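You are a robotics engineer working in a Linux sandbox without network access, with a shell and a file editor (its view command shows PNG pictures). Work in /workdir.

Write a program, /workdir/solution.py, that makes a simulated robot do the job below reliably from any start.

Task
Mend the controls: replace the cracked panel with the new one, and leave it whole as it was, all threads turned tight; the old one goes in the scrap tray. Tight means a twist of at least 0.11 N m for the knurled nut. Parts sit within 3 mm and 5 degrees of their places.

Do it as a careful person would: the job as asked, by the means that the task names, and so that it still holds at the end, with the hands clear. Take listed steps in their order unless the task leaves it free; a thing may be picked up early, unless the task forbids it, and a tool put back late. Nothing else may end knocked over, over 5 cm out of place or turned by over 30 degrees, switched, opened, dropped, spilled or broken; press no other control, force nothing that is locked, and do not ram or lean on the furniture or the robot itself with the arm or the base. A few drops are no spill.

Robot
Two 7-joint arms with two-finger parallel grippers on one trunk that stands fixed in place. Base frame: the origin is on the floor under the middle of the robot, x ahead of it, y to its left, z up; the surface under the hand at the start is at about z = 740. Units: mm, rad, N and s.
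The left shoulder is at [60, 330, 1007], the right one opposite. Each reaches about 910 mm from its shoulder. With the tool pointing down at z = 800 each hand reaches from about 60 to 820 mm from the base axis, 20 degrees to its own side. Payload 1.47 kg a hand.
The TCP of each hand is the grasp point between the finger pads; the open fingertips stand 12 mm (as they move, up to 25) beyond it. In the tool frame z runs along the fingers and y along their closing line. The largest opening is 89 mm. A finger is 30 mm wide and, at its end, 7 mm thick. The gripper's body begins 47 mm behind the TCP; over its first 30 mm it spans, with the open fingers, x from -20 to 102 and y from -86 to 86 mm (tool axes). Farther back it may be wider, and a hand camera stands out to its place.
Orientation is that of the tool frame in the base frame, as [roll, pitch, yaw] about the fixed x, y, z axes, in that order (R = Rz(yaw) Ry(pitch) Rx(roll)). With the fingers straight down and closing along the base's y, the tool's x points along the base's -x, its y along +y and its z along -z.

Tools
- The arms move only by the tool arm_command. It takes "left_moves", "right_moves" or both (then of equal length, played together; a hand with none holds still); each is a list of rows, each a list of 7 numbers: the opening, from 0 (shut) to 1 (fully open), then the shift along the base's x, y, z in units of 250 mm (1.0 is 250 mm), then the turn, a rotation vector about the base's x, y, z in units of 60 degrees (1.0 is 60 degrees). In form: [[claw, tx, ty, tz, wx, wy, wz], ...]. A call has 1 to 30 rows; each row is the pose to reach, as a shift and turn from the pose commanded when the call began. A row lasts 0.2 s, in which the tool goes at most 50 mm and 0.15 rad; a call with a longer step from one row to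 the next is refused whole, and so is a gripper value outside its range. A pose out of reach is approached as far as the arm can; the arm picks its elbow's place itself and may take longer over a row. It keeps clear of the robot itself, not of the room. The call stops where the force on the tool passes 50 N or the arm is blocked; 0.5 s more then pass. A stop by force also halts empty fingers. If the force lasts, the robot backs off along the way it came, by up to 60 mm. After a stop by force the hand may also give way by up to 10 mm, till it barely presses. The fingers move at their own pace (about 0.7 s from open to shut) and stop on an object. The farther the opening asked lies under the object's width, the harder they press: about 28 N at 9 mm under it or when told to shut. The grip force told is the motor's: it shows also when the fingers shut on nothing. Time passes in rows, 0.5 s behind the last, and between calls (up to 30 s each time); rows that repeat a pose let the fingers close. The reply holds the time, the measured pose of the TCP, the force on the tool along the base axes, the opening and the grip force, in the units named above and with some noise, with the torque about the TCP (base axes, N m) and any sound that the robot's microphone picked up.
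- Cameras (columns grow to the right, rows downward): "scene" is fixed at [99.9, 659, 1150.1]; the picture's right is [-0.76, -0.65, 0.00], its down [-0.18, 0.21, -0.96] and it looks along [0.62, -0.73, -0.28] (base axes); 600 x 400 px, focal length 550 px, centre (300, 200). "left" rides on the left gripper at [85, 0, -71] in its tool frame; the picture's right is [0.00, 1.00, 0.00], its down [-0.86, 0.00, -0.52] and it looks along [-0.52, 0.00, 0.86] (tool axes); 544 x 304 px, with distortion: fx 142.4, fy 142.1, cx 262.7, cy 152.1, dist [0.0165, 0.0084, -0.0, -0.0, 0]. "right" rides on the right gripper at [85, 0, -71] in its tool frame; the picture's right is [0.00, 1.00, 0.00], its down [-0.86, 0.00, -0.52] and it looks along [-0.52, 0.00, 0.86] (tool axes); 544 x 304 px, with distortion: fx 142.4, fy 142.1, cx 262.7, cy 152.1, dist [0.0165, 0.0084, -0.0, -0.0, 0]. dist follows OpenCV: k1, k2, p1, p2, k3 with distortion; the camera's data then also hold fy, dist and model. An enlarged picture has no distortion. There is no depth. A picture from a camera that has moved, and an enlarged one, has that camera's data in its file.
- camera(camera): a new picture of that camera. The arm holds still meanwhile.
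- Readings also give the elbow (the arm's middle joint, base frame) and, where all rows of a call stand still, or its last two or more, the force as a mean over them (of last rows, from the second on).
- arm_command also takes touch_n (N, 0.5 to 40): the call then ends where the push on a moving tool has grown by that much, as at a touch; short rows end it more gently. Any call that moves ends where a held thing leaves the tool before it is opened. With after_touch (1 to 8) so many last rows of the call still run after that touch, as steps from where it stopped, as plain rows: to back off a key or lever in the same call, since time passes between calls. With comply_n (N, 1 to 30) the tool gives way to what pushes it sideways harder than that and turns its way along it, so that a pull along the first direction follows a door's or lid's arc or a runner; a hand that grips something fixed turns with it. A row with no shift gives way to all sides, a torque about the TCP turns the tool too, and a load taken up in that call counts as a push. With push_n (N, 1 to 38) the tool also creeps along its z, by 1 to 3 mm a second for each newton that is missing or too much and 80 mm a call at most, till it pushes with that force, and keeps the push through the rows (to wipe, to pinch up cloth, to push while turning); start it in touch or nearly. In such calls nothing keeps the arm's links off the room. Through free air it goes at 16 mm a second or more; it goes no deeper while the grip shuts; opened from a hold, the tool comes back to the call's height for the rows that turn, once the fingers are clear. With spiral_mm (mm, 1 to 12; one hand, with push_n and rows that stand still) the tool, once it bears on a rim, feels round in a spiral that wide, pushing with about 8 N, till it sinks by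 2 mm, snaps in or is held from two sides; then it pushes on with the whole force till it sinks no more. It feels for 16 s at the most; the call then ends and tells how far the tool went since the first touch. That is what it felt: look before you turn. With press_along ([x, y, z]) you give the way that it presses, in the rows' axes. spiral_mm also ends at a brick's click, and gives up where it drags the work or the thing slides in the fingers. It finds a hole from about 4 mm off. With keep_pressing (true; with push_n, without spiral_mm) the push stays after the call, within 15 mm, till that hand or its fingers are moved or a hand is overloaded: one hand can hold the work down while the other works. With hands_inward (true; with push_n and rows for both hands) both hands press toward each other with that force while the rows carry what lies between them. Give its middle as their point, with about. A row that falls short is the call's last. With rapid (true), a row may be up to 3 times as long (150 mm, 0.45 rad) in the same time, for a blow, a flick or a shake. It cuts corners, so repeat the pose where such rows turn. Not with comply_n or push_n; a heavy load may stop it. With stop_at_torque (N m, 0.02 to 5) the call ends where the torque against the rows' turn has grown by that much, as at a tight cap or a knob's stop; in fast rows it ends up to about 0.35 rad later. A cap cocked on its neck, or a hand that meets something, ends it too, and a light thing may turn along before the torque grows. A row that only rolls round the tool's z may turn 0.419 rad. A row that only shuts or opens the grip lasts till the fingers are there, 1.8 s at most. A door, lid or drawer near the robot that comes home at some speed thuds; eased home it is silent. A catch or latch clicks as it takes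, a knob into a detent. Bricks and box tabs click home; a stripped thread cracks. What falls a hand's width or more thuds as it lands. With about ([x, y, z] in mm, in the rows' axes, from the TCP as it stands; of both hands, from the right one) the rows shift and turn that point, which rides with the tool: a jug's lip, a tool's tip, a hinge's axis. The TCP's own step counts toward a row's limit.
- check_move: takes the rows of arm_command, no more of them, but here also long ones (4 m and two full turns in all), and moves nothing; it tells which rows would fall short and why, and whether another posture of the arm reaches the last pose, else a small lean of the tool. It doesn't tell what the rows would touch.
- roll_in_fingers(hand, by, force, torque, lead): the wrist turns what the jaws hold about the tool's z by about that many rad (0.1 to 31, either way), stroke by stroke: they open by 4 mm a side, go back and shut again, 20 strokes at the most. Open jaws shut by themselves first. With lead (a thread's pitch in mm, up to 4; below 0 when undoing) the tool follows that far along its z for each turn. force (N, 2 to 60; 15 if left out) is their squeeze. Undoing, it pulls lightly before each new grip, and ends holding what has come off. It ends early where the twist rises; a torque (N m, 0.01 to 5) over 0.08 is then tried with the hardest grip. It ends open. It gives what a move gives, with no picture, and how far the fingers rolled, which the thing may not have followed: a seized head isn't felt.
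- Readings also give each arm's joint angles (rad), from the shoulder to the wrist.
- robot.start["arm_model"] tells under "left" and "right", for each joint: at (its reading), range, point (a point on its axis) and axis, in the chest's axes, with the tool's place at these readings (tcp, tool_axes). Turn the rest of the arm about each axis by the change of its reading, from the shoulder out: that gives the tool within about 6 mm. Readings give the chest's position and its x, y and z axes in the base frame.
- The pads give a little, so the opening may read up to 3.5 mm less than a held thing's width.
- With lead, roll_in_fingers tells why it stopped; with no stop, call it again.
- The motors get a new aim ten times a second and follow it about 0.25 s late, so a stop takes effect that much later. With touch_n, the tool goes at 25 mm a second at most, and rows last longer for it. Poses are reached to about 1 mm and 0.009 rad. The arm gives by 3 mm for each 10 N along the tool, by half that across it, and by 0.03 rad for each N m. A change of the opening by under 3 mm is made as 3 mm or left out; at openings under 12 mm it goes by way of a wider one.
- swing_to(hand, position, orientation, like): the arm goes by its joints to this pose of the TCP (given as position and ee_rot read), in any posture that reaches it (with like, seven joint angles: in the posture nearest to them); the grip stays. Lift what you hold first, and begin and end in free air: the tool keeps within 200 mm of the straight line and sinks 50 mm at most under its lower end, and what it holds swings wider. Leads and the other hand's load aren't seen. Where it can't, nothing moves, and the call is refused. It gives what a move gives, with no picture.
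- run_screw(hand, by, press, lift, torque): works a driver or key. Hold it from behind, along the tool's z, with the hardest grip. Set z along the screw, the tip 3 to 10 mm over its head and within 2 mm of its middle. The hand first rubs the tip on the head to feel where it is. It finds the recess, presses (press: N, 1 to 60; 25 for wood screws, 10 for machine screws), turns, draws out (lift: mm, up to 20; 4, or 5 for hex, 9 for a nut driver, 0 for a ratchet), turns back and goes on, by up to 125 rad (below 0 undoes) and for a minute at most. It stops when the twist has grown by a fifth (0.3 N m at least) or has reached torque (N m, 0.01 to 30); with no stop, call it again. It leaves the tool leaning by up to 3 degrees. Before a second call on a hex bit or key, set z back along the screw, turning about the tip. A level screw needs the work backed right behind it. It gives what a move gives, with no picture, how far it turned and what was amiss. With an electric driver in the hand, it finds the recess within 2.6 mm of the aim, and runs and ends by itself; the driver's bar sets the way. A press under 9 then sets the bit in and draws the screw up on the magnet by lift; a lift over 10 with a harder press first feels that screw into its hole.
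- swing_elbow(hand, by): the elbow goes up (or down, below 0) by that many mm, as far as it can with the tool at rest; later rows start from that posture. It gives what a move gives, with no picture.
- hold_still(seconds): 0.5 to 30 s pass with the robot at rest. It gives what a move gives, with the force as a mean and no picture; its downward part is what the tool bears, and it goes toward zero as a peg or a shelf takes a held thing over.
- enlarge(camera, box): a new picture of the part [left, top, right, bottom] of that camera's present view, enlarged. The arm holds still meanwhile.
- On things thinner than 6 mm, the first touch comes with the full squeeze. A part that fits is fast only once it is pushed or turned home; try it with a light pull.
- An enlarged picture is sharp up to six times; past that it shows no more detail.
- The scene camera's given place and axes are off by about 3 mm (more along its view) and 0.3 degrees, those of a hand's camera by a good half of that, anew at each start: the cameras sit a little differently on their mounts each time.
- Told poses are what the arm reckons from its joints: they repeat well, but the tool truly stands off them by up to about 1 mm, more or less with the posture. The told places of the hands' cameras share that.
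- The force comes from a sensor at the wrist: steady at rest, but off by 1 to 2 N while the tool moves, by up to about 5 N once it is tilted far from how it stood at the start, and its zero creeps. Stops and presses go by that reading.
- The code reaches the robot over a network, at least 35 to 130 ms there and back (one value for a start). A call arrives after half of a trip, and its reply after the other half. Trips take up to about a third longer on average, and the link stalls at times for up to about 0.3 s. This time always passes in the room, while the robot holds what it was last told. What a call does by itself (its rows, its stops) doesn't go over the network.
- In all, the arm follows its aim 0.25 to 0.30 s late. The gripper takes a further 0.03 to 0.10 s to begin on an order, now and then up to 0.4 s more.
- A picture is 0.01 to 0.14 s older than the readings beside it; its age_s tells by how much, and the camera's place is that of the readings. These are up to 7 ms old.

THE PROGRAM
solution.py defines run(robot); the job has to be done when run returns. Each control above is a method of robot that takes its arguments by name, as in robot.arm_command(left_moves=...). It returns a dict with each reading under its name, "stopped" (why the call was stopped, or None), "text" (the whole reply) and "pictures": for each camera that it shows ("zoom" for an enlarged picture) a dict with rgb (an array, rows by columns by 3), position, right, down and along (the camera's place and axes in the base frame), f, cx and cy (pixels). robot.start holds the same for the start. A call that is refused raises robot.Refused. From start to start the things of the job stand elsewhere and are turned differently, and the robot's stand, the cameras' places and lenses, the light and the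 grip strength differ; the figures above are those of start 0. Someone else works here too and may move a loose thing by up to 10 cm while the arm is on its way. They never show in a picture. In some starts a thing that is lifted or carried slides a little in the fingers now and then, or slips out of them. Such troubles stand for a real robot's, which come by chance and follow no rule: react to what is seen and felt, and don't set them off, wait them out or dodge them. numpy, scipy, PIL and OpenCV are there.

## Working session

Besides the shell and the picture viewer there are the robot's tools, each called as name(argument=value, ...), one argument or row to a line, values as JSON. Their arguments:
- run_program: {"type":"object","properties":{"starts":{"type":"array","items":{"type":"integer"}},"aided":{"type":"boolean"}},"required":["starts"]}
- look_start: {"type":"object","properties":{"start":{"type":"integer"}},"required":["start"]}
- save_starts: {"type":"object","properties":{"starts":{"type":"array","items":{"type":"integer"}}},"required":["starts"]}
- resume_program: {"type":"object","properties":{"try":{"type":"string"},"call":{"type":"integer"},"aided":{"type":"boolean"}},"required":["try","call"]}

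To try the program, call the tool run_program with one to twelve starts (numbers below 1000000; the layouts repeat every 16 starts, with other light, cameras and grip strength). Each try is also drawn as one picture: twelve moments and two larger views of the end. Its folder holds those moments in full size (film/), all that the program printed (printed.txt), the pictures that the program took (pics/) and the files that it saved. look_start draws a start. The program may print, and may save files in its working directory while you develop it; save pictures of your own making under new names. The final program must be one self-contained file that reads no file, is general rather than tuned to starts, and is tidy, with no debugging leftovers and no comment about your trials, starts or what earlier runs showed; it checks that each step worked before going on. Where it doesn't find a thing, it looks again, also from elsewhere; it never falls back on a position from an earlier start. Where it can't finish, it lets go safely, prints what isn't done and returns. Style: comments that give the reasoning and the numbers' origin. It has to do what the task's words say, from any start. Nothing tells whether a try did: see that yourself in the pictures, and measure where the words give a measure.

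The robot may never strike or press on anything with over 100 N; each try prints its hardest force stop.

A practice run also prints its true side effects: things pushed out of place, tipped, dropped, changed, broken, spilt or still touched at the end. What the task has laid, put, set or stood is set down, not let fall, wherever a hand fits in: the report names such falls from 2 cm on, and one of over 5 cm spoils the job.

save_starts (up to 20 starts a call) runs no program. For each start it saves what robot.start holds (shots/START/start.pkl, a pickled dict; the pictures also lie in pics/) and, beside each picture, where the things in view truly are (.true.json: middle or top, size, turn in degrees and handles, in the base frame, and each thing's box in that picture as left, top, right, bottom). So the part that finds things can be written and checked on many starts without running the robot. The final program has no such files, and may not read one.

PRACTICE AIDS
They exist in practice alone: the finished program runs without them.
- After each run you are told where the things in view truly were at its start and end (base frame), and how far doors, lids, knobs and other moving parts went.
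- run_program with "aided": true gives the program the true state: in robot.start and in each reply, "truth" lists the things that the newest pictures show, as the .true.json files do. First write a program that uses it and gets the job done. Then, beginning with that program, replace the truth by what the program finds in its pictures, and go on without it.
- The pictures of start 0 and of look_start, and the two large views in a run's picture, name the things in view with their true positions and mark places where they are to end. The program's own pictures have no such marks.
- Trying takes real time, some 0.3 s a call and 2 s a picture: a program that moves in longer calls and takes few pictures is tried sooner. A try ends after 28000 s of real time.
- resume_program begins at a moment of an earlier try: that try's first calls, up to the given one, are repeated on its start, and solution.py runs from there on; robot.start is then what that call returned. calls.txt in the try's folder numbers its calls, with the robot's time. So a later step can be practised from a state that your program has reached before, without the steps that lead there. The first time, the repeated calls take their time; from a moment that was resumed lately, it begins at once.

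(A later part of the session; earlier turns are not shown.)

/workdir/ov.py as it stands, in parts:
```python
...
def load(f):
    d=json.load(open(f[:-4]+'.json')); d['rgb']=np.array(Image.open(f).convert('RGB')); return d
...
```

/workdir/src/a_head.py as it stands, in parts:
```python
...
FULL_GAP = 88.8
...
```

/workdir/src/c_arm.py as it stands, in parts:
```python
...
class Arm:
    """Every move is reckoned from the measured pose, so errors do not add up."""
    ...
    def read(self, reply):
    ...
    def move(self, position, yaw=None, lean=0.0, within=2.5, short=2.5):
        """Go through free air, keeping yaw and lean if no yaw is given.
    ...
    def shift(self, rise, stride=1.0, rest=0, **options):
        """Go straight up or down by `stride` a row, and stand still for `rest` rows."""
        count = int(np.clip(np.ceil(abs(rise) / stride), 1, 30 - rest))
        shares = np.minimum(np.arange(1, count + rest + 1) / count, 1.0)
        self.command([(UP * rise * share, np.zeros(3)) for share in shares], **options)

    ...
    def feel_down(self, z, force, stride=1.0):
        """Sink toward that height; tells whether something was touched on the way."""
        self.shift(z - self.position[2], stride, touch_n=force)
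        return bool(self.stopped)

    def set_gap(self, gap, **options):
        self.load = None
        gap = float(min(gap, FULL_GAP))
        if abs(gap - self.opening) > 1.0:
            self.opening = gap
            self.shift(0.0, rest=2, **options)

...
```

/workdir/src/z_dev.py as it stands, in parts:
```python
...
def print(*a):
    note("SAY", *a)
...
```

View /workdir/runs/033_start2003/film.png

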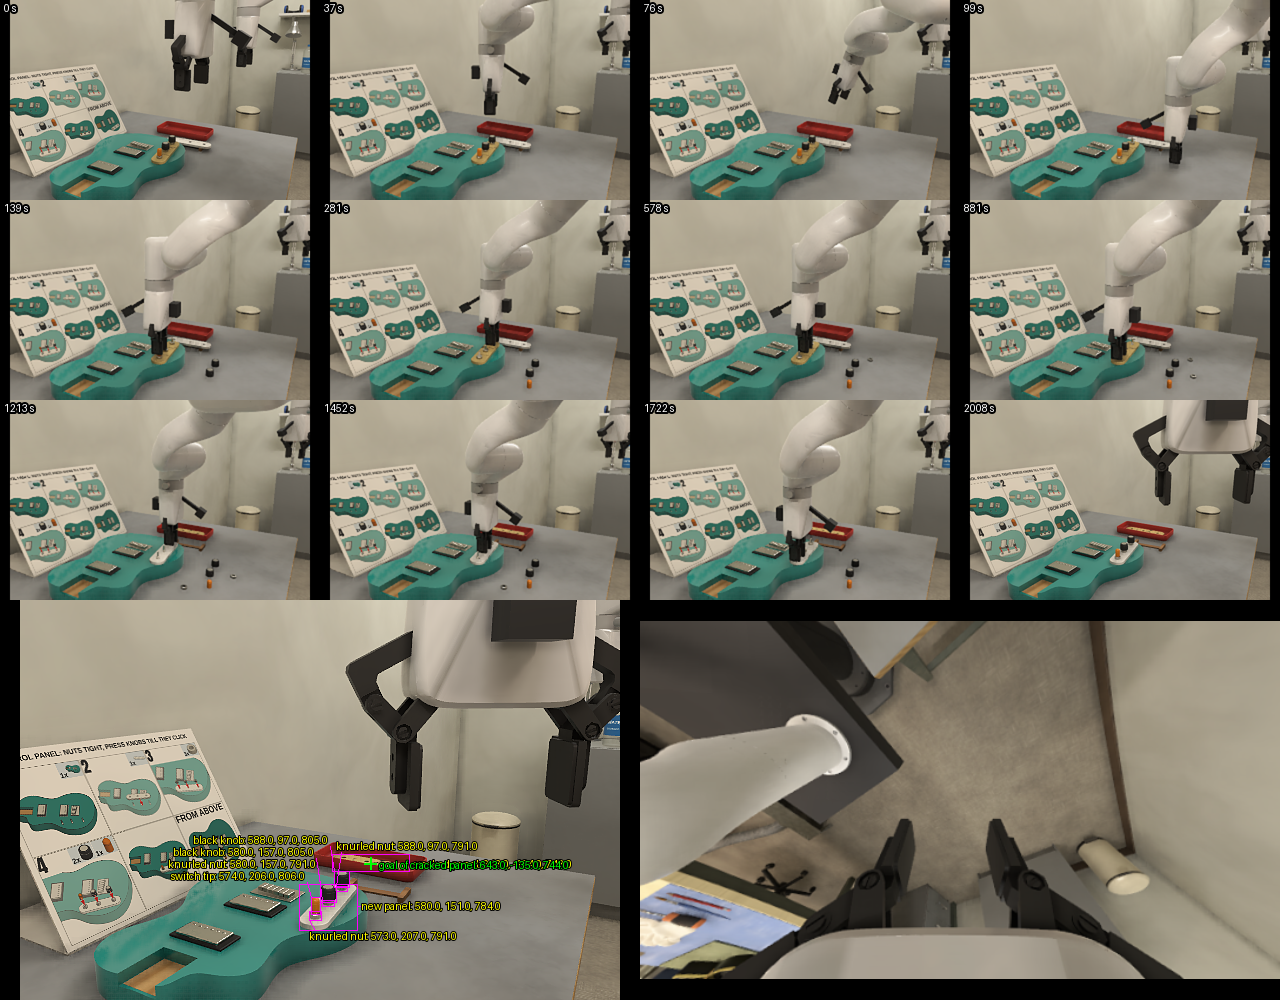

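```bash
cd /workdir; tail -3 runs/034_start2019/calls.txt; cat src/a_head.py src/b_vision.py src/bb_outline.py src/c_arm.py | grep -v '^\s*note(' > solution.py; cat >> solution.py <<'EOF'

def run(robot):
    arm = Arm.__new__(Arm)
    arm.robot, arm.side, arm.sign, arm.load, arm.lean = robot, "left", 1.0, None, 0.0
    arm.shoulder = np.array([60.0, 330.0, 1007.0]); arm.opening = FULL_GAP
    arm.read(robot.start)
    yaw = np.radians(-173)
    for x, y in ((576, 153), (584, 93)):
        arm.move(np.array([x, y, 900.0]), yaw)
        arm.set_gap(36)
        arm.move(np.array([x, y, 857.0]), yaw, within=1)
        T = [t for t in robot.camera(camera="left")["truth"] if "knob" in t["name"] and "centre" in t]
        print([(t["centre"], t["tilt"], t["foot_top_z"]) for t in T])
        arm.move(np.array([x, y, 824.0]), yaw, within=0.6)
        arm.set_gap(0)
        out = []
        for i in range(9):
            r = robot.arm_command(left_moves=[[0, 0, 0, 0.6 / 250, 0, 0, 0]] * 4); arm.read(r)
            heard = [l for l in r["text"].split("\n") if "heard" in l]
            out.append(f"{arm.position[2]:.1f}:{arm.force[2]:.1f}{heard or ''}")
        print(" ".join(out))
        arm.set_gap(36)
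        arm.move(np.array([x, y, 900.0]), yaw)
EOF
```

```text
513 1962.8 s enlarge
514 1964.5 s arm_command
515 1968.1 s arm_command
```

resume_program(
  try="034_start2019",
  call=515,
  aided=true,
)

```text
start 2019: the program ran to its end; ended at 2020 s after 35 calls; force stops 0; side effects: none; picture: runs/035_start2019/film.png
truly, at the start (base frame, mm): new panel middle [579.0, -22.0, 754.0], turned 4.0 degrees; knurled nut middle [571.0, 200.0, 791.0], turned -90.0 degrees; switch tip middle [571.0, 200.0, 806.0], turned -90.0 degrees; knurled nut middle [578.0, 151.0, 791.0], turned -90.0 degrees; black knob middle [578.0, 151.0, 805.0], turned -90.0 degrees; knurled nut middle [587.0, 92.0, 791.0], turned -90.0 degrees; black knob middle [587.0, 92.0, 805.0], turned -90.0 degrees; cracked panel middle [579.0, 145.0, 784.0], turned -82.0 degrees; scrap tray top [643.0, -135.0, 744.0], turned -90.0 degrees; panel rest middle [579.0, -22.0, 745.0], turned 4.0 degrees; scrap tray middle [643.0, -135.0, 752.0], turned -90.0 degrees; guitar body middle [672.0, 231.0, 774.0], turned -90.0 degrees
truly, at the end (base frame, mm): new panel middle [576.0, 147.0, 784.0], turned -83.0 degrees; knurled nut middle [569.0, 202.0, 791.0], turned -119.0 degrees; switch tip middle [570.0, 202.0, 806.0], turned -92.0 degrees; knurled nut middle [576.0, 153.0, 791.0], turned -119.0 degrees; black knob middle [576.0, 153.0, 806.0], turned -102.0 degrees; black knob middle [584.0, 93.0, 805.0], turned -95.0 degrees; cracked panel middle [646.0, -135.0, 748.0], turned 180.0 degrees; scrap tray top [643.0, -135.0, 744.0], turned -90.0 degrees; panel rest middle [579.0, -22.0, 745.0], turned 4.0 degrees; guitar body middle [671.0, 232.0, 774.0], turned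 -91.0 degrees; scrap tray middle [643.0, -135.0, 752.0], turned -90.0 degrees; control panel leaflet middle [947.0, 178.0, 873.0], turned -91.0 degrees
[([576.0, 153.0, 806.0], 0, [797.0, 815.0]), ([584.0, 93.0, 805.0], 0, [796.0, 814.0])]
823.8:2.6 824.7:2.6 825.9:2.4 825.9:2.4 826.8:2.6 826.8:2.5 827.9:2.4 828.9:2.5 828.8:2.4
[([576.0, 153.0, 806.0], 0, [797.0, 815.0]), ([584.0, 93.0, 805.0], 0, [796.0, 814.0])]
823.9:0.5 823.9:-0.5 823.9:-3.2 823.9:-3.6 823.9:-6.2 823.9:-6.5 824.0:-8.2 825.0:-8.6 825.1:-8.5
```

```bash
cd /workdir && cp old/solution_033.py solution.py; cat > t_snap.py <<'EOF'
import sys,glob,pickle,numpy as np,collections
keys=collections.Counter()
for d in sorted(glob.glob('runs/0[12]*')):
    try: L=pickle.load(open(d+'/log.pkl','rb'))
    except Exception: continue
    log=L['log']; S=L['snaps']
    for e in log:
        if 'reply' in e:
            for k,v in e['reply'].items():
                if 'heard' in k or 'sound' in k: keys[(k,str(v))]+=1
    if 13 not in S or int(d[5:8])<18: continue
    print(d[5:])
    for s in (12,13,14):
        if s not in S: continue
        n0=S[s][0]; n1=S[s+1][0] if s+1 in S else 1e9; out=[]
        for e in log:
            if 'reply' not in e or not n0<e['n']<=n1: continue
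            r=e['reply']
            if 'left_position' not in r: continue
            P=np.array(r['left_position'])
            if ('push_n' in e['opts'] or 'heard' in r or (r['left_finger_gap']<1 and 'touch_n' in e['opts'])) and P[2]>800:
                T=[t for t in r.get('truth',[]) if ('knob' in t['name'] or 'tip' in t['name']) and 'centre' in t and np.linalg.norm((t['centre']-P)[:2])<10]
                out.append(f"{'P%d'%e['opts']['push_n'] if 'push_n' in e['opts'] else 'T'} z{P[2]:.1f} f{r['left_force'][2]:.0f} c{T[0]['centre'][2] if T else 0:.0f} {r.get('heard','')}")
        print('   ',' | '.join(out))
print(keys)
EOF
timeout 500 python t_snap.py
```

```text
018_start1
    P20 z823.0 f19 c805 snap | T z837.6 f1 c805 
    P12 z825.3 f2 c806  | P20 z821.7 f18 c805 snap | T z837.5 f1 c805 
    P12 z827.3 f2 c810  | P20 z822.6 f19 c806 snap | T z840.1 f1 c806 
018_start2
    P20 z821.0 f18 c805 snap | T z838.2 f0 c805 
    P20 z820.3 f18 c805 snap | T z838.2 f0 c805 
    P12 z827.8 f1 c810  | P20 z819.9 f19 c806 snap | T z840.9 f0 c806 
019_start0
    
    T z860.1 f1 c0 thud
    
020_start0
    
    T z859.6 f1 c0 thud
    
020_start3
    
    T z859.7 f-0 c0 thud
    
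020_start4
    
    
    
020_start6
    
    T z859.8 f0 c0 thud
    
020_start7
    
    
    
020_start9
    
    T z860.0 f-1 c0 thud
    
021_start10
    P12 z824.9 f1 c806  | P20 z821.7 f18 c805 snap | T z837.9 f0 c805 
    P12 z823.6 f2 c806  | P20 z820.9 f20 c805 snap | T z838.1 f1 c805 
    P12 z827.8 f1 c810  | P20 z823.4 f19 c806 snap | T z840.8 f0 c806 
021_start11
    P12 z823.3 f8 c806  | P20 z822.3 f19 c805 snap | T z837.9 f0 c805 
    P20 z821.6 f16 c805 snap | T z838.1 f1 c805 
    P12 z823.0 f0 c806 snap | P20 z822.3 f20 c806  | T z840.8 f0 c806 
021_start12
    P12 z824.0 f1 c806  | P20 z821.1 f19 c805 snap | T z838.1 f1 c805 
    P12 z824.9 f2 c806  | P20 z822.0 f19 c805 snap | T z837.9 f1 c805 
    P12 z826.3 f1 c810  | P20 z821.8 f19 c806 snap | T z840.8 f1 c806 
021_start13
    P20 z820.5 f18 c805 snap | T z838.1 f1 c805 
    P20 z822.0 f20 c805 snap | T z837.9 f1 c805 
    P12 z827.1 f1 c810  | P20 z822.0 f18 c806 snap | T z840.7 f1 c806 
021_start14
    P12 z825.2 f2 c806  | P20 z821.5 f18 c805 snap | T z838.1 f0 c805 
    P12 z824.6 f2 c806  | P20 z821.2 f20 c805 snap | T z838.0 f0 c805 
    P12 z827.7 f0 c810  | P20 z823.3 f20 c806 snap | T z840.7 f1 c806 
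021_start5
    P12 z823.9 f2 c806  | P20 z821.0 f18 c805 snap | T z838.0 f1 c805 
    P12 z824.3 f6 c806  | P20 z821.5 f19 c805 snap | T z837.8 f1 c805 
    P12 z827.0 f0 c810  | P20 z822.0 f20 c806 snap | T z840.9 f1 c806 
021_start8
    P12 z823.8 f11 c806  | P20 z822.8 f19 c805 snap | T z837.7 f1 c805 
    P12 z824.5 f10 c806  | P20 z823.4 f21 c805 snap | T z837.7 f1 c805 
    P12 z827.6 f1 c810  | P20 z819.8 f17 c806 snap | T z840.5 f1 c806 
024_start11
    P8 z824.2 f8 c806  | P20 z821.3 f18 c805 snap | T z838.0 f1 c805 
    P8 z824.1 f7 c806  | P20 z821.2 f19 c805 snap | T z837.8 f1 c805 
    P8 z828.7 f7 c811  | P20 z822.8 f21 c806 snap | T z840.6 f1 c806 
024_start12
    P8 z824.4 f7 c806  | P20 z820.4 f21 c805 snap | T z837.8 f1 c805 
    P8 z824.2 f7 c806  | P20 z821.1 f19 c805 snap | T z837.6 f1 c805 
    P8 z828.5 f6 c812  | P20 z822.4 f19 c806 snap | T z840.8 f1 c806 
024_start13
    P8 z824.6 f8 c806  | P20 z820.4 f18 c805 snap | T z837.7 f1 c805 
    P8 z824.7 f7 c806  | P20 z823.4 f21 c805 snap | T z837.7 f1 c805 
    P8 z829.3 f8 c811  | P20 z822.2 f19 c806 snap | T z840.7 f1 c806 
024_start14
    P8 z824.6 f9 c806  | P20 z822.3 f19 c805 snap | T z837.9 f0 c805 
    P8 z824.8 f9 c806  | P20 z823.8 f21 c805 snap | T z837.9 f0 c805 
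    P8 z829.0 f6 c812  | P20 z822.9 f20 c806 snap | T z840.9 f1 c806 
024_start2
    P8 z824.7 f6 c806  | P20 z818.2 f19 c805 snap | T z838.1 f-0 c805 
    P8 z823.5 f8 c805  | P20 z820.2 f19 c805 snap | T z838.3 f-0 c805 
    P8 z836.3 f7 c819  | P8 z827.8 f0 c811  | P20 z819.7 f19 c806 snap | T z840.7 f0 c806 
024_start8
    P8 z824.0 f6 c806  | P20 z819.8 f19 c805 snap | T z837.5 f1 c805 
    P8 z824.2 f7 c806  | P20 z817.6 f20 c805 snap | T z837.7 f1 c805 
    P8 z829.0 f8 c811  | P20 z820.8 f18 c806 snap | T z840.3 f1 c806 
026_start112
    
    
    
026_start113
    
    T z860.6 f-0 c0 thud
    
026_start114
    
    T z859.6 f-2 c0 thud
    
026_start115
    
    T z859.5 f1 c0 thud
    
026_start116
    
    T z860.2 f-1 c0 thud
    
026_start120
    
    
    
027_start128
    
    
    
027_start129
    
    
    
027_start130
    
    
    
027_start132
    
    
    
027_start133
    
    
    
027_start134
    
    
    
Counter({('heard', 'pop'): 271, ('heard', 'thud'): 70, ('heard', 'snap'): 62})
```

```bash
cd /workdir; cat src/a_head.py src/b_vision.py src/bb_outline.py src/c_arm.py | grep -v '^\s*note(' > solution.py; cat >> solution.py <<'EOF'

def run(robot):
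    arm = Arm.__new__(Arm)
    arm.robot, arm.side, arm.sign, arm.load, arm.lean = robot, "left", 1.0, None, 0.0
    arm.shoulder = np.array([60.0, 330.0, 1007.0]); arm.opening = FULL_GAP
    arm.read(robot.start)
    yaw = np.radians(-173)
    heard = []
    read = arm.read
    arm.read = lambda r: (heard.append(r.get("heard")), read(r))[1]
    def press(x, y, top):
        arm.move(np.array([x, y, 870.0]), yaw); arm.set_gap(0)
        arm.move(np.array([x, y, 857.0]), yaw, within=0.8)
        arm.feel_down(top + 20, 3.0); z = arm.position[2]
        arm.press(28, comply_n=2)
        print("press", z, arm.position, arm.force, heard[-1])
        arm.move(np.array([x, y, 870.0]), yaw)
    def pull(x, y, w):
        arm.move(np.array([x, y, 870.0]), yaw); arm.set_gap(w + 11)
        arm.move(np.array([x, y, 857.0]), yaw, within=1)
        arm.move(np.array([x, y, 824.0]), yaw, within=0.6)
        f0 = arm.force[2]
        arm.set_gap(0)
        out = [f"f0 {f0} shut {arm.force}"]
        for i in range(16):
            arm.shift(0.5, rest=3)
            out.append(f"{arm.position[2]:.1f}:{f0 - arm.force[2]:.1f}{heard[-1] or ''}")
            if heard[-1]: break
        print(" ".join(out))
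        arm.set_gap(w + 11)
        arm.move(np.array([x, y, 870.0]), yaw)
    press(576, 153, 814)
    pull(576, 153, 22.8)
    pull(569, 202, 12.4)
    press(569, 202, 817)
    pull(569, 202, 12.4)
    pull(584, 93, 22.8)
EOF
```

```text
(no output)
```

resume_program(
  try="034_start2019",
  call=515,
  aided=true,
)

```text
start 2019: the program ran to its end; ended at 2132 s after 107 calls; force stops 0; side effects: none; picture: runs/036_start2019/film.png
truly, at the start (base frame, mm): new panel middle [579.0, -22.0, 754.0], turned 4.0 degrees; knurled nut middle [571.0, 200.0, 791.0], turned -90.0 degrees; switch tip middle [571.0, 200.0, 806.0], turned -90.0 degrees; knurled nut middle [578.0, 151.0, 791.0], turned -90.0 degrees; black knob middle [578.0, 151.0, 805.0], turned -90.0 degrees; knurled nut middle [587.0, 92.0, 791.0], turned -90.0 degrees; black knob middle [587.0, 92.0, 805.0], turned -90.0 degrees; cracked panel middle [579.0, 145.0, 784.0], turned -82.0 degrees; scrap tray top [643.0, -135.0, 744.0], turned -90.0 degrees; panel rest middle [579.0, -22.0, 745.0], turned 4.0 degrees; scrap tray middle [643.0, -135.0, 752.0], turned -90.0 degrees; guitar body middle [672.0, 231.0, 774.0], turned -90.0 degrees
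truly, at the end (base frame, mm): new panel middle [575.0, 146.0, 784.0], turned -83.0 degrees; knurled nut middle [569.0, 202.0, 791.0], turned -119.0 degrees; switch tip middle [560.0, 170.0, 794.0], turned 69.0 degrees; black knob middle [575.0, 152.0, 805.0], turned -101.0 degrees; black knob middle [583.0, 93.0, 805.0], turned -96.0 degrees; cracked panel middle [646.0, -135.0, 748.0], turned 180.0 degrees; scrap tray top [643.0, -135.0, 744.0], turned -90.0 degrees; panel rest middle [579.0, -22.0, 745.0], turned 4.0 degrees; guitar body middle [671.0, 232.0, 774.0], turned -91.0 degrees; scrap tray middle [643.0, -135.0, 752.0], turned -90.0 degrees; control panel leaflet middle [947.0, 178.0, 873.0], turned -91.0 degrees
press 839.3 [576.7 153.  837.7] [ 0.9 -0.5 27. ] snap
f0 2.5 shut [ 1.5 -2.3  4.5] 824.4:-0.8 824.3:-0.8 824.3:1.0 824.3:1.3 824.3:2.7 824.3:2.8 824.3:4.3 824.3:4.4 824.3:5.7 824.3:5.3 824.3:6.9 824.4:8.4 824.4:12.8 826.1:13.6 826.1:13.4 826.9:13.6
f0 2.6 shut [1.1 1.7 3. ] 823.9:-0.1 823.9:0.1 823.9:0.1 823.9:3.1 823.9:3.2 824.0:6.3 824.0:6.3 825.4:6.2 825.4:6.2 825.8:6.4 826.4:7.1 826.9:7.1 827.3:7.2 831.0:2.6 831.2:2.6 834.7:-1.3pop
press 846.7 [569.7 201.9 832.4] [-0.7 -1.  26.9] None
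f0 2.3 shut [ 1.4 -0.3  2.5] 824.3:-0.2 824.3:2.4 824.3:3.2 824.3:5.8 824.3:6.1 824.4:8.8 824.5:8.9 825.8:8.2 825.8:8.1 825.8:8.1 826.7:11.3 826.7:11.2 828.3:11.0 828.6:11.5 828.6:11.4 829.8:11.2
f0 2.3 shut [1.3 1.7 2.7] 823.7:-0.2 823.7:-0.2 823.7:1.4 823.7:1.5 823.7:2.9 823.7:3.2 823.8:4.3 823.8:4.5 823.8:5.7 823.8:5.7 823.8:5.7 823.9:6.6 825.6:11.8 825.8:14.0 826.9:13.7 826.9:13.7
```

```bash
cd /workdir && cp old/solution_033.py solution.py; cat runs/036_start2019/printed.txt
```

```text
press 839.3 [576.7 153.  837.7] [ 0.9 -0.5 27. ] snap
f0 2.5 shut [ 1.5 -2.3  4.5] 824.4:-0.8 824.3:-0.8 824.3:1.0 824.3:1.3 824.3:2.7 824.3:2.8 824.3:4.3 824.3:4.4 824.3:5.7 824.3:5.3 824.3:6.9 824.4:8.4 824.4:12.8 826.1:13.6 826.1:13.4 826.9:13.6
f0 2.6 shut [1.1 1.7 3. ] 823.9:-0.1 823.9:0.1 823.9:0.1 823.9:3.1 823.9:3.2 824.0:6.3 824.0:6.3 825.4:6.2 825.4:6.2 825.8:6.4 826.4:7.1 826.9:7.1 827.3:7.2 831.0:2.6 831.2:2.6 834.7:-1.3pop
press 846.7 [569.7 201.9 832.4] [-0.7 -1.  26.9] None
f0 2.3 shut [ 1.4 -0.3  2.5] 824.3:-0.2 824.3:2.4 824.3:3.2 824.3:5.8 824.3:6.1 824.4:8.8 824.5:8.9 825.8:8.2 825.8:8.1 825.8:8.1 826.7:11.3 826.7:11.2 828.3:11.0 828.6:11.5 828.6:11.4 829.8:11.2
f0 2.3 shut [1.3 1.7 2.7] 823.7:-0.2 823.7:-0.2 823.7:1.4 823.7:1.5 823.7:2.9 823.7:3.2 823.8:4.3 823.8:4.5 823.8:5.7 823.8:5.7 823.8:5.7 823.9:6.6 825.6:11.8 825.8:14.0 826.9:13.7 826.9:13.7
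```

```bash
cd /workdir && wc -l src/*.py && cat src/c_arm.py
```

```text
  127 src/a_head.py
  136 src/b_vision.py
  203 src/bb_outline.py
  180 src/c_arm.py
  323 src/d_scene.py
  259 src/e_hands.py
  265 src/f_job.py
   86 src/z_dev.py
 1579 total


# ---- One arm ------------------------------------------------------------------
class Arm:
    """Every move is reckoned from the measured pose, so errors do not add up."""

    def __init__(self, robot, side):
        self.robot, self.side = robot, side
        self.sign = 1.0 if side == "left" else -1.0
        self.shoulder = np.array([60.0, 330.0 * self.sign, 1007.0])
        self.load = None          # the Part in the jaws
        self.opening, self.lean = FULL_GAP, 0.0
        self.read(robot.start)
        picture = robot.start["pictures"][side]
        self.mount, self.grey = np.zeros(6), bench_grey(picture, self.position)
        self.lens = {key: value for key, value in picture.items() if key != "rgb"}
        self.lens_pose = (self.position, self.axes)

    def read(self, reply):
        self.position = np.array(reply[self.side + "_position"], float)
        self.axes = Rotation.from_euler("xyz", reply[self.side + "_ee_rot"]).as_matrix()
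        self.force = np.array(reply[self.side + "_force"], float)
        self.gap = float(reply[self.side + "_finger_gap"])
        self.last_joint = float(reply[self.side + "_joint angles"][6])
        self.elbow = np.array(reply[self.side + "_elbow"], float)
        self.yaw = bearing(self.axes[:, 1]) - np.pi / 2
        self.stopped = reply.get("stopped") or ""
        return reply

    def winding(self, position, yaw):
        """How far the last joint is wound there, 0 to 2 pi; it reads about 3.2 less."""
        return (self.sign * (yaw - bearing(position - self.shoulder))) % (2 * np.pi)

    def yaw_for(self, position, winding):
        return bearing(position - self.shoulder) + self.sign * winding

    def easy_yaw(self, position, yaw):
        """The nearest yaw that keeps the last joint off its stops."""
        return self.yaw_for(position, np.clip(self.winding(position, yaw), 0.4, 2 * np.pi - 0.4))

    def spare_reach(self, position, yaw, lean=0.0):
        """What is left of the arm's reach at this pose; below 0 where it can't go."""
        if abs(self.winding(position, yaw) - np.pi) > 2.8:
            return -np.inf
        along = tool_axes(yaw, lean)[:, 2]
        span = position - WRIST_BACK * along - self.shoulder
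        axial = span @ along
        radial = np.linalg.norm(span - axial * along)
        return WRIST_REACH - np.hypot(radial - WRIST_SIDE, axial)

    def command(self, steps, **options):
        """Play rows of (shift, rotation vector) at the present opening."""
        rows = [[self.opening / FULL_GAP, *map(float, np.r_[shift / 250.0, turn / (np.pi / 3)])]
                for shift, turn in steps]
        self.read(self.robot.arm_command(**{self.side + "_moves": rows}, **options))
        if self.load:
            kind = self.load.kind
            self.load.centre = self.position + self.axes[:, 2] * (kind.grip - kind.height / 2)
            if "left the tool" in self.stopped or self.gap < 2.0:
                self.load = None
                raise Mishap(f"the {kind.name} slipped out of the fingers")

    def expect_free(self):
        # In free air the force reads up to about 6 N.
        if self.stopped or np.linalg.norm(self.force) > 12:
            raise Mishap(f"the {self.side} hand met something on its way")

    def glide(self, position, yaw, gain):
        """That share of a straight move; the turn goes the way the last joint allows."""
        turn = wrap(yaw - self.yaw)
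        if abs(turn) > 0.1:
            wound = self.last_joint + 3.2
            wound += wrap(self.winding(self.position, self.yaw) - wound)
            swing = wrap(bearing(position - self.shoulder) - bearing(self.position - self.shoulder))
            turn = self.sign * (self.winding(position, yaw) - wound) + swing
        # Turning about the upright keeps a load level; about the tool, it saves reach.
        turn = turn * (UP if self.load else -self.axes[:, 2])
        whole = Rotation.from_matrix(tool_axes(yaw, self.lean) @ self.axes.T)
        tilt = (whole * Rotation.from_rotvec(-turn)).as_rotvec()
        shift = position - self.position
        # A row may go 50 mm and 0.15 rad, and 22 such rows turn by less than pi.
        # Loads go slowly, so that one that slips is not flung away.
        count = int(max(np.linalg.norm(shift) / (15 if self.load else 40), np.linalg.norm(turn + tilt) / 0.135)) + 1
        shares = gain * np.arange(1, min(count, 22) + 1) / count
        turns = [Rotation.from_rotvec(tilt * share) * Rotation.from_rotvec(turn * share) for share in shares]
        steps = [(shift * share, rotation.as_rotvec()) for share, rotation in zip(shares, turns)]
        # Rows at rest let the arm settle: a picture is older than the readings.
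        self.command(steps + steps[-1:] * 3)

    def move(self, position, yaw=None, lean=0.0, within=2.5, short=2.5):
        """Go through free air, keeping yaw and lean if no yaw is given.

        It corrects until the TCP is `within` that many mm, and at last puts up with
        `short` more.  The joints stick and then overshoot, so small errors are halved.
        """
        if yaw is None:
            yaw = self.yaw
        else:
            self.lean = lean
        for attempt in range(8):
            miss = np.linalg.norm((position - self.position) * [1.0, 1.0, 0.6])
            slant = Rotation.from_matrix(tool_axes(yaw, self.lean) @ self.axes.T).magnitude()
            if miss < within and slant < 0.007 + within / 200:
                return
            if attempt < 7:
                # A wide turn that three glides have not made needs a less stretched arm.
                nearer = 80 * heading(bearing(self.shoulder - position)) * (attempt == 3 and slant > 0.3)
                self.glide(position + nearer, yaw, 0.55 if miss < 1.5 and slant < 0.02 else 1.0)
                self.expect_free()
        if miss > within + short or slant > short / 50:
            raise Mishap(f"the {self.side} hand does not get to {np.round(position)}")

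    def raise_elbow(self):
        """A steep lean swings the elbow out to the side, where it stays and costs reach."""
        sideways = heading(bearing(self.position - self.shoulder) + np.pi / 2)
        if abs((self.elbow - self.shoulder) @ sideways) > 120:
            self.read(self.robot.swing_elbow(hand=self.side, by=300))

    def follow(self, way):
        """Go through free air along close points."""
        self.command([(point - self.position, np.zeros(3)) for point in way])
        self.expect_free()
        self.move(way[-1])

    def shift(self, rise, stride=1.0, rest=0, **options):
        """Go straight up or down by `stride` a row, and stand still for `rest` rows."""
        count = int(np.clip(np.ceil(abs(rise) / stride), 1, 30 - rest))
        shares = np.minimum(np.arange(1, count + rest + 1) / count, 1.0)
        self.command([(UP * rise * share, np.zeros(3)) for share in shares], **options)

    def press(self, force, **options):
        self.shift(0.0, rest=9, push_n=force, **options)

    def feel_down(self, z, force, stride=1.0):
        """Sink toward that height; tells whether something was touched on the way."""
        self.shift(z - self.position[2], stride, touch_n=force)
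        return bool(self.stopped)

    def set_gap(self, gap, **options):
        self.load = None
        gap = float(min(gap, FULL_GAP))
        if abs(gap - self.opening) > 1.0:
            self.opening = gap
            self.shift(0.0, rest=2, **options)

    def grasp(self, part, **options):
        self.set_gap(0.0, **options)
        # It may be held across or lengthwise, and the pads give by up to 3.5 mm.
        sizes = part.kind.width, part.kind.height
        if not min(sizes) - 3.5 < self.gap < np.hypot(*sizes) + 2.0:
            raise Mishap(f"the jaws did not get the {part.kind.name}")
        self.load, part.fitted = part, False

    def roll(self, by, **options):
        """Roll what is between the jaws, and tell how far."""
        reply = self.read(self.robot.roll_in_fingers(hand=self.side, by=float(by), **options))
        self.opening = 0.0 if "still held" in self.stopped else self.gap
        return float(reply["fingers rolled"])

    def look(self):
        reply = self.robot.camera(camera=self.side)
        return View(reply["pictures"][self.side], self.mount, self.grey)

    def look_at(self, points, margin):
        """An enlarged picture of these points with that many mm around them."""
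        position, axes = self.lens_pose
        carry = self.axes @ axes.T
        now = {key: carry @ self.lens[key] for key in ("right", "down", "along")}
        now["position"] = self.position + carry @ (self.lens["position"] - position)
        view = View({**self.lens, **now, "dist": None}, self.mount)
        uv = view.project(points)
        pad = np.array([[margin / max(view.pixel_size(point), 0.1)] for point in points])
        low, high = (uv - pad).min(0), (uv + pad).max(0)
        # The camera's own proportions, at six times at the most: more adds no detail.
        frame = np.array([544.0, 304.0])
        size = frame * np.clip(((high - low) / frame).max(), 1 / 6, 1.0)
        corner = np.clip((low + high - size) / 2, 0.0, frame - size)
        box = [int(round(value)) for value in (*corner, *(corner + size))]
        reply = self.robot.enlarge(camera=self.side, box=box)
        return View(reply["pictures"]["zoom"], self.mount, self.grey)
```

```bash
cd /workdir && cat src/f_job.py
```

```text
# ---- The steps of the job -----------------------------------------------------
class Job(Hands):
    def prepare(self):
        self.survey()
        self.feel_bench()
        self.calibrate()
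        self.map_guitar()
        self.locate_tray()
        self.locate_panel(self.new_panel)

    def feel_bench(self):
        """All heights are reckoned from the bench, and pictures alone don't give that."""
        arm, yaw = self.left, self.work_yaw()
        spot = self.free_spot(arm, None, self.middle + 135 * self.front(), 52, lambda spot: [(spot + UP * 25, yaw)])
        arm.set_gap(30)
        arm.move(self.overhead(spot), yaw)
        length = tip_length(arm.gap)
        if arm.feel_down(spot[2] + length + 12, 6.0, 5.0) or not arm.feel_down(spot[2] + length - 12, 2.0):
            raise Mishap("the bench is not felt where it should be")
        self.bench = arm.position[2] - length
        self.middle = at(self.middle, self.bench + BODY_H)
        self.rise(arm)

    # ---- Taking apart
    def remove(self, part):
        """Take a cap or nut off its post and park it."""
        if part.fitted and part.kind is NUT:
            self.undo(part)
        elif part.fitted:
            self.locate_posts(part.post)
            self.take(self.left, part, self.post(part.post, THREAD_TOP + part.kind.grip), self.work_yaw())
        elif not part.parked:
            self.fetch(part)
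        self.clear_hands()

    def roll_nut(self, nut, height, by, **options):
        """One spell of rolling a nut that stands that high over the panel.

        The hand creeps upward as it rolls, till the pads ride off the nut.  So spells
        are short, and each begins with the fingertips up to 2 mm below the nut's foot.
        """
        arm = self.left
        tips = max(height - 2.0, 1.0)
        # Going down, the hand follows the thread only as far as the panel leaves room.
        lead = -PITCH if by < 0 else float(np.clip((tips - 1.0) * 2 * np.pi / by, 0.01, PITCH))
        arm.set_gap(NUT.width + 9)
        place = self.post(nut.post, PANEL_H + tips + tip_length(NUT.width))
        if arm.position[2] > place[2] + 10:
            arm.move(self.overhead(place), within=1.5)
            if arm.feel_down(place[2] + 1, 4.0, 3.0):
                raise Mishap("the fingers met something on their way to the nut")
        arm.move(place, within=0.6)
        rolled = arm.roll(by, lead=lead, **options)
        if "nothing" in arm.stopped:
            raise Mishap("the jaws lost the nut")
        return rolled

    def undo(self, nut):
        arm = self.left
        height = self.nut_height(nut)
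        # The thread is 8 mm long, which is five spells of a turn and a half.
        for _ in range(8):
            rolled = self.roll_nut(nut, height, -3 * np.pi, force=25, torque=0.5)
            if "still held" in arm.stopped:
                arm.grasp(nut)
                arm.shift(18, 2.0)
                return
            height = min(height + abs(rolled) * PITCH / (2 * np.pi), THREAD_TOP - PANEL_H)
        raise Mishap("the nut does not come off")

    def scrap_old_panel(self):
        """One that has slipped into the tray is taken up again and laid down properly."""
        arm, panel = self.right, self.old_panel
        self.locate_tray()
        if panel.fitted:
            self.locate_posts(1)
            panel.centre, panel.axis = self.seat()
        else:
            self.locate_panel(panel)
        floor, direction = self.tray
        ways = sorted((heading(direction), -heading(direction)), key=lambda way: -way[0])
        grip, goal = self.take_panel(arm, panel, [(floor + UP * PANEL_H / 2, way) for way in ways])
        self.lower_panel(arm, *self.panel_pose(*goal, grip))
        self.retire(arm)
        self.locate_panel(panel)
        if apart(panel.centre, floor) > 30 or panel.centre[2] > floor[2] + PANEL_H:
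            raise Mishap("the cracked panel does not lie in the tray")

    # ---- Putting together
    def slide_on(self, z, slack):
        """Lower the load over its posts, till the TCP is within `slack` of that height.

        It may catch on the shafts' ends and again on the threads' shoulders.  A yielding
        push comes first, as feeling around drags the guitar once the load is on.
        """
        arm = self.left
        arm.feel_down(z - 4, 3.0)
        note("on", arm.load.kind.name, arm.position[2] - z, arm.stopped[:20], p=arm.position)
        for way in ({"comply_n": 1}, {"spiral_mm": 3}) * 2:
            if arm.position[2] > z + slack:
                arm.press(8, press_along=[0, 0, -1], **way)
                note("worked", way, arm.position[2] - z, arm.position[:2] - LOG[-2]["k"]["p"][:2], arm.force, p=arm.position)
        if arm.position[2] > z + slack:
            raise Mishap(f"the {arm.load.kind.name} does not go on")

    def press_home(self, part, top):
        """The pads can slide under a push, so the shut fingertips feel whether a part's
        top is at its height, and press it if not; a cap's catch lies 4 mm higher."""
        arm, due = self.left, top + UP * tip_length(0)
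        arm.set_gap(0)
        for _ in range(3):
            arm.move(self.overhead(due), self.work_yaw(), within=0.8)
            if not arm.feel_down(due[2] - 4, 3.0) or arm.position[2] > due[2] + 12:
                part.fitted = False
                raise Mishap(f"the {part.kind.name} is not in its place")
            note("top", part.kind.name, arm.position - due, arm.force)
            if arm.position[2] < due[2] + 1.0:
                self.rise(arm)
                return
            arm.press(28, comply_n=2)
        raise Mishap(f"the {part.kind.name} does not go home")

    def put_on_posts(self, panel):
        arm = self.left
        try:
            self.locate_posts(1)
        except Mishap:
            # A panel that has slipped may lie on the shafts and hide them.
            if apart(panel.centre, self.middle) > 100:
                raise
        self.locate_panel(panel)
        grip, (centre, axis) = self.take_panel(arm, panel, [self.seat()])
        seat, yaw, lean = self.panel_pose(centre, axis, grip)
        arm.move(self.overhead(seat), yaw, lean, within=1.0)

        # The holes leave 0.6 mm around the threads: see how the panel sits in the hand.
        goal = self.middle + UP * PANEL_H
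        top = goal + arm.position - seat
        view = arm.look_at([top + axis * station for station in (-60, 60)], 30)
        top, along, score = find_held_panel(view, top, axis)
        note("holes in hand", top - (goal + arm.position - seat), np.degrees(along[2]), score)
        if score < panel.kind.sure:
            raise Mishap("the new panel has shifted in the fingers")
        turn = Rotation.from_rotvec(np.cross(along, axis))
        seat, axes = goal + turn.apply(arm.position - top), turn.as_matrix() @ arm.axes
        yaw = bearing(axes[:, 1]) - np.pi / 2
        arm.move(self.overhead(seat), yaw, -np.arcsin(axes[:, 2] @ heading(yaw)))
        arm.move(seat + UP * (SHAFT_TOP + 4), within=0.4)
        self.slide_on(seat[2], 5.0)
        self.release(arm)
        panel.fitted, (panel.centre, panel.axis) = True, self.seat()

    def fit_new_panel(self):
        if not self.new_panel.fitted:
            self.put_on_posts(self.new_panel)
        self.press_home(self.new_panel, (self.post(0, PANEL_H) + self.post(1, PANEL_H)) / 2)

    def put_on_post(self, part, slack):
        """Lower a part over its shaft, till its foot is within `slack` of the thread's top."""
        arm, kind = self.left, part.kind
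        self.locate_posts(part.post)
        self.fetch(part)
        self.carry(self.post(part.post))

        # The jaws centre it one way; the picture tells where it sits along the pads.
        centre = part.centre
        view = arm.look_at([centre], 25)
        slides = [arm.axes[:, 0] * 8, arm.axes[:, 1] * 0.5]
        fit = match(view, part_outline(kind, centre - view.eye), centre, slides)
        offset = (fit.place - centre) @ arm.axes[:, 0]
        note("held", kind.name, offset, fit.score)
        if fit.score < 0.8 * kind.sure or abs(offset) > 2.5:
            raise Mishap(f"the {kind.name} has shifted in the fingers")
        seat = self.post(part.post, THREAD_TOP + kind.grip) - offset * arm.axes[:, 0]
        arm.move(seat + UP * (SHAFT_TOP - THREAD_TOP + 3), within=0.4)
        self.slide_on(seat[2], slack)
        part.fitted = True

    def fit_nut(self, nut):
        if nut.fitted:
            height = self.nut_height(nut)
        else:
            self.put_on_post(nut, 4.0)
            height = THREAD_TOP - PANEL_H
        # 0.16 N m is well over the 0.11 asked for and just under what the pads hold;
        # where they slip first and the twist never gets there, a little less will do.
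        stops = 0
        for torque in [0.16] * 8 + [0.145] * 2 + [0.13] * 2:
            rolled = self.roll_nut(nut, height, 3 * np.pi if height > 0.5 else 3, force=20, torque=torque)
            height = max(height - rolled * PITCH / (2 * np.pi), 0.0)
            # A stop counts once a fresh grip gets no farther.
            stops = stops + 1 if "rose to the torque" in self.left.stopped else 0
            if stops > 1 and rolled < 1.5:
                break
        self.release(self.left)
        if self.nut_height(nut) > 1.5:
            self.undo(nut)
            raise Mishap("the nut did not run down its thread")
        if not stops:
            raise Mishap("the nut does not get tight")

    def fit_cap(self, cap):
        arm = self.left
        if cap.fitted:
            self.locate_posts(cap.post)
        else:
            self.put_on_post(cap, 8.0)
            # Caps click home at about 15 N.
            arm.press(20, comply_n=2)
            note("pushed", arm.force)
            self.release(arm)
        self.press_home(cap, self.post(cap.post, THREAD_TOP + cap.kind.height))

    def finish(self):
        """With the caps back on, the posts' outline is that of the whole controls."""
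        self.left.set_gap(FULL_GAP)
        self.locate_posts(1)
        self.retire(self.left)

    def steps(self):
        def each(text, action, parts):
            return [(text.format(f"{part.kind.name} at post {part.post + 1}"), partial(action, part)) for part in parts]

        return [("find the controls", self.prepare),
                *each("pull off the {}", self.remove, self.caps),
                *each("undo the {}", self.remove, self.nuts),
                ("lay the cracked panel in the scrap tray", self.scrap_old_panel),
                ("put on the new panel", self.fit_new_panel),
                *each("turn the {} tight", self.fit_nut, self.nuts),
                *each("press on the {}", self.fit_cap, self.caps),
                ("look the work over", self.finish)]

    def persist(self, step):
        for _ in range(16):
            try:
                self.clear_hands()
                step()
                return
            except Mishap as mishap:
                print(f"Once more, as {mishap}.")
        raise Unfinished("one step has failed again and again")

    def give_up(self):
        """Set down what is held, if that can still be done, and take the hands away."""
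        for action in (self.clear_hands, self.clear_hands, partial(self.release, self.left),
                       partial(self.retire, self.left)):
            try:
                action()
            except (Mishap, Unfinished, self.left.robot.Refused) as trouble:
                print(f"While letting go: {trouble}.")


def run(robot):
    job = Job(robot)
    steps = job.steps()
    for number, (_, step) in enumerate(steps):
        try:
            job.persist(step)
        except (Unfinished, robot.Refused) as trouble:
            job.give_up()
            print(f"Stopped, as {trouble}. Not done: " + "; ".join(text for text, _ in steps[number:]) + ".")
            return
    print("The new panel is on, its nuts are tight, the caps are home and the old panel is in the tray.")
```

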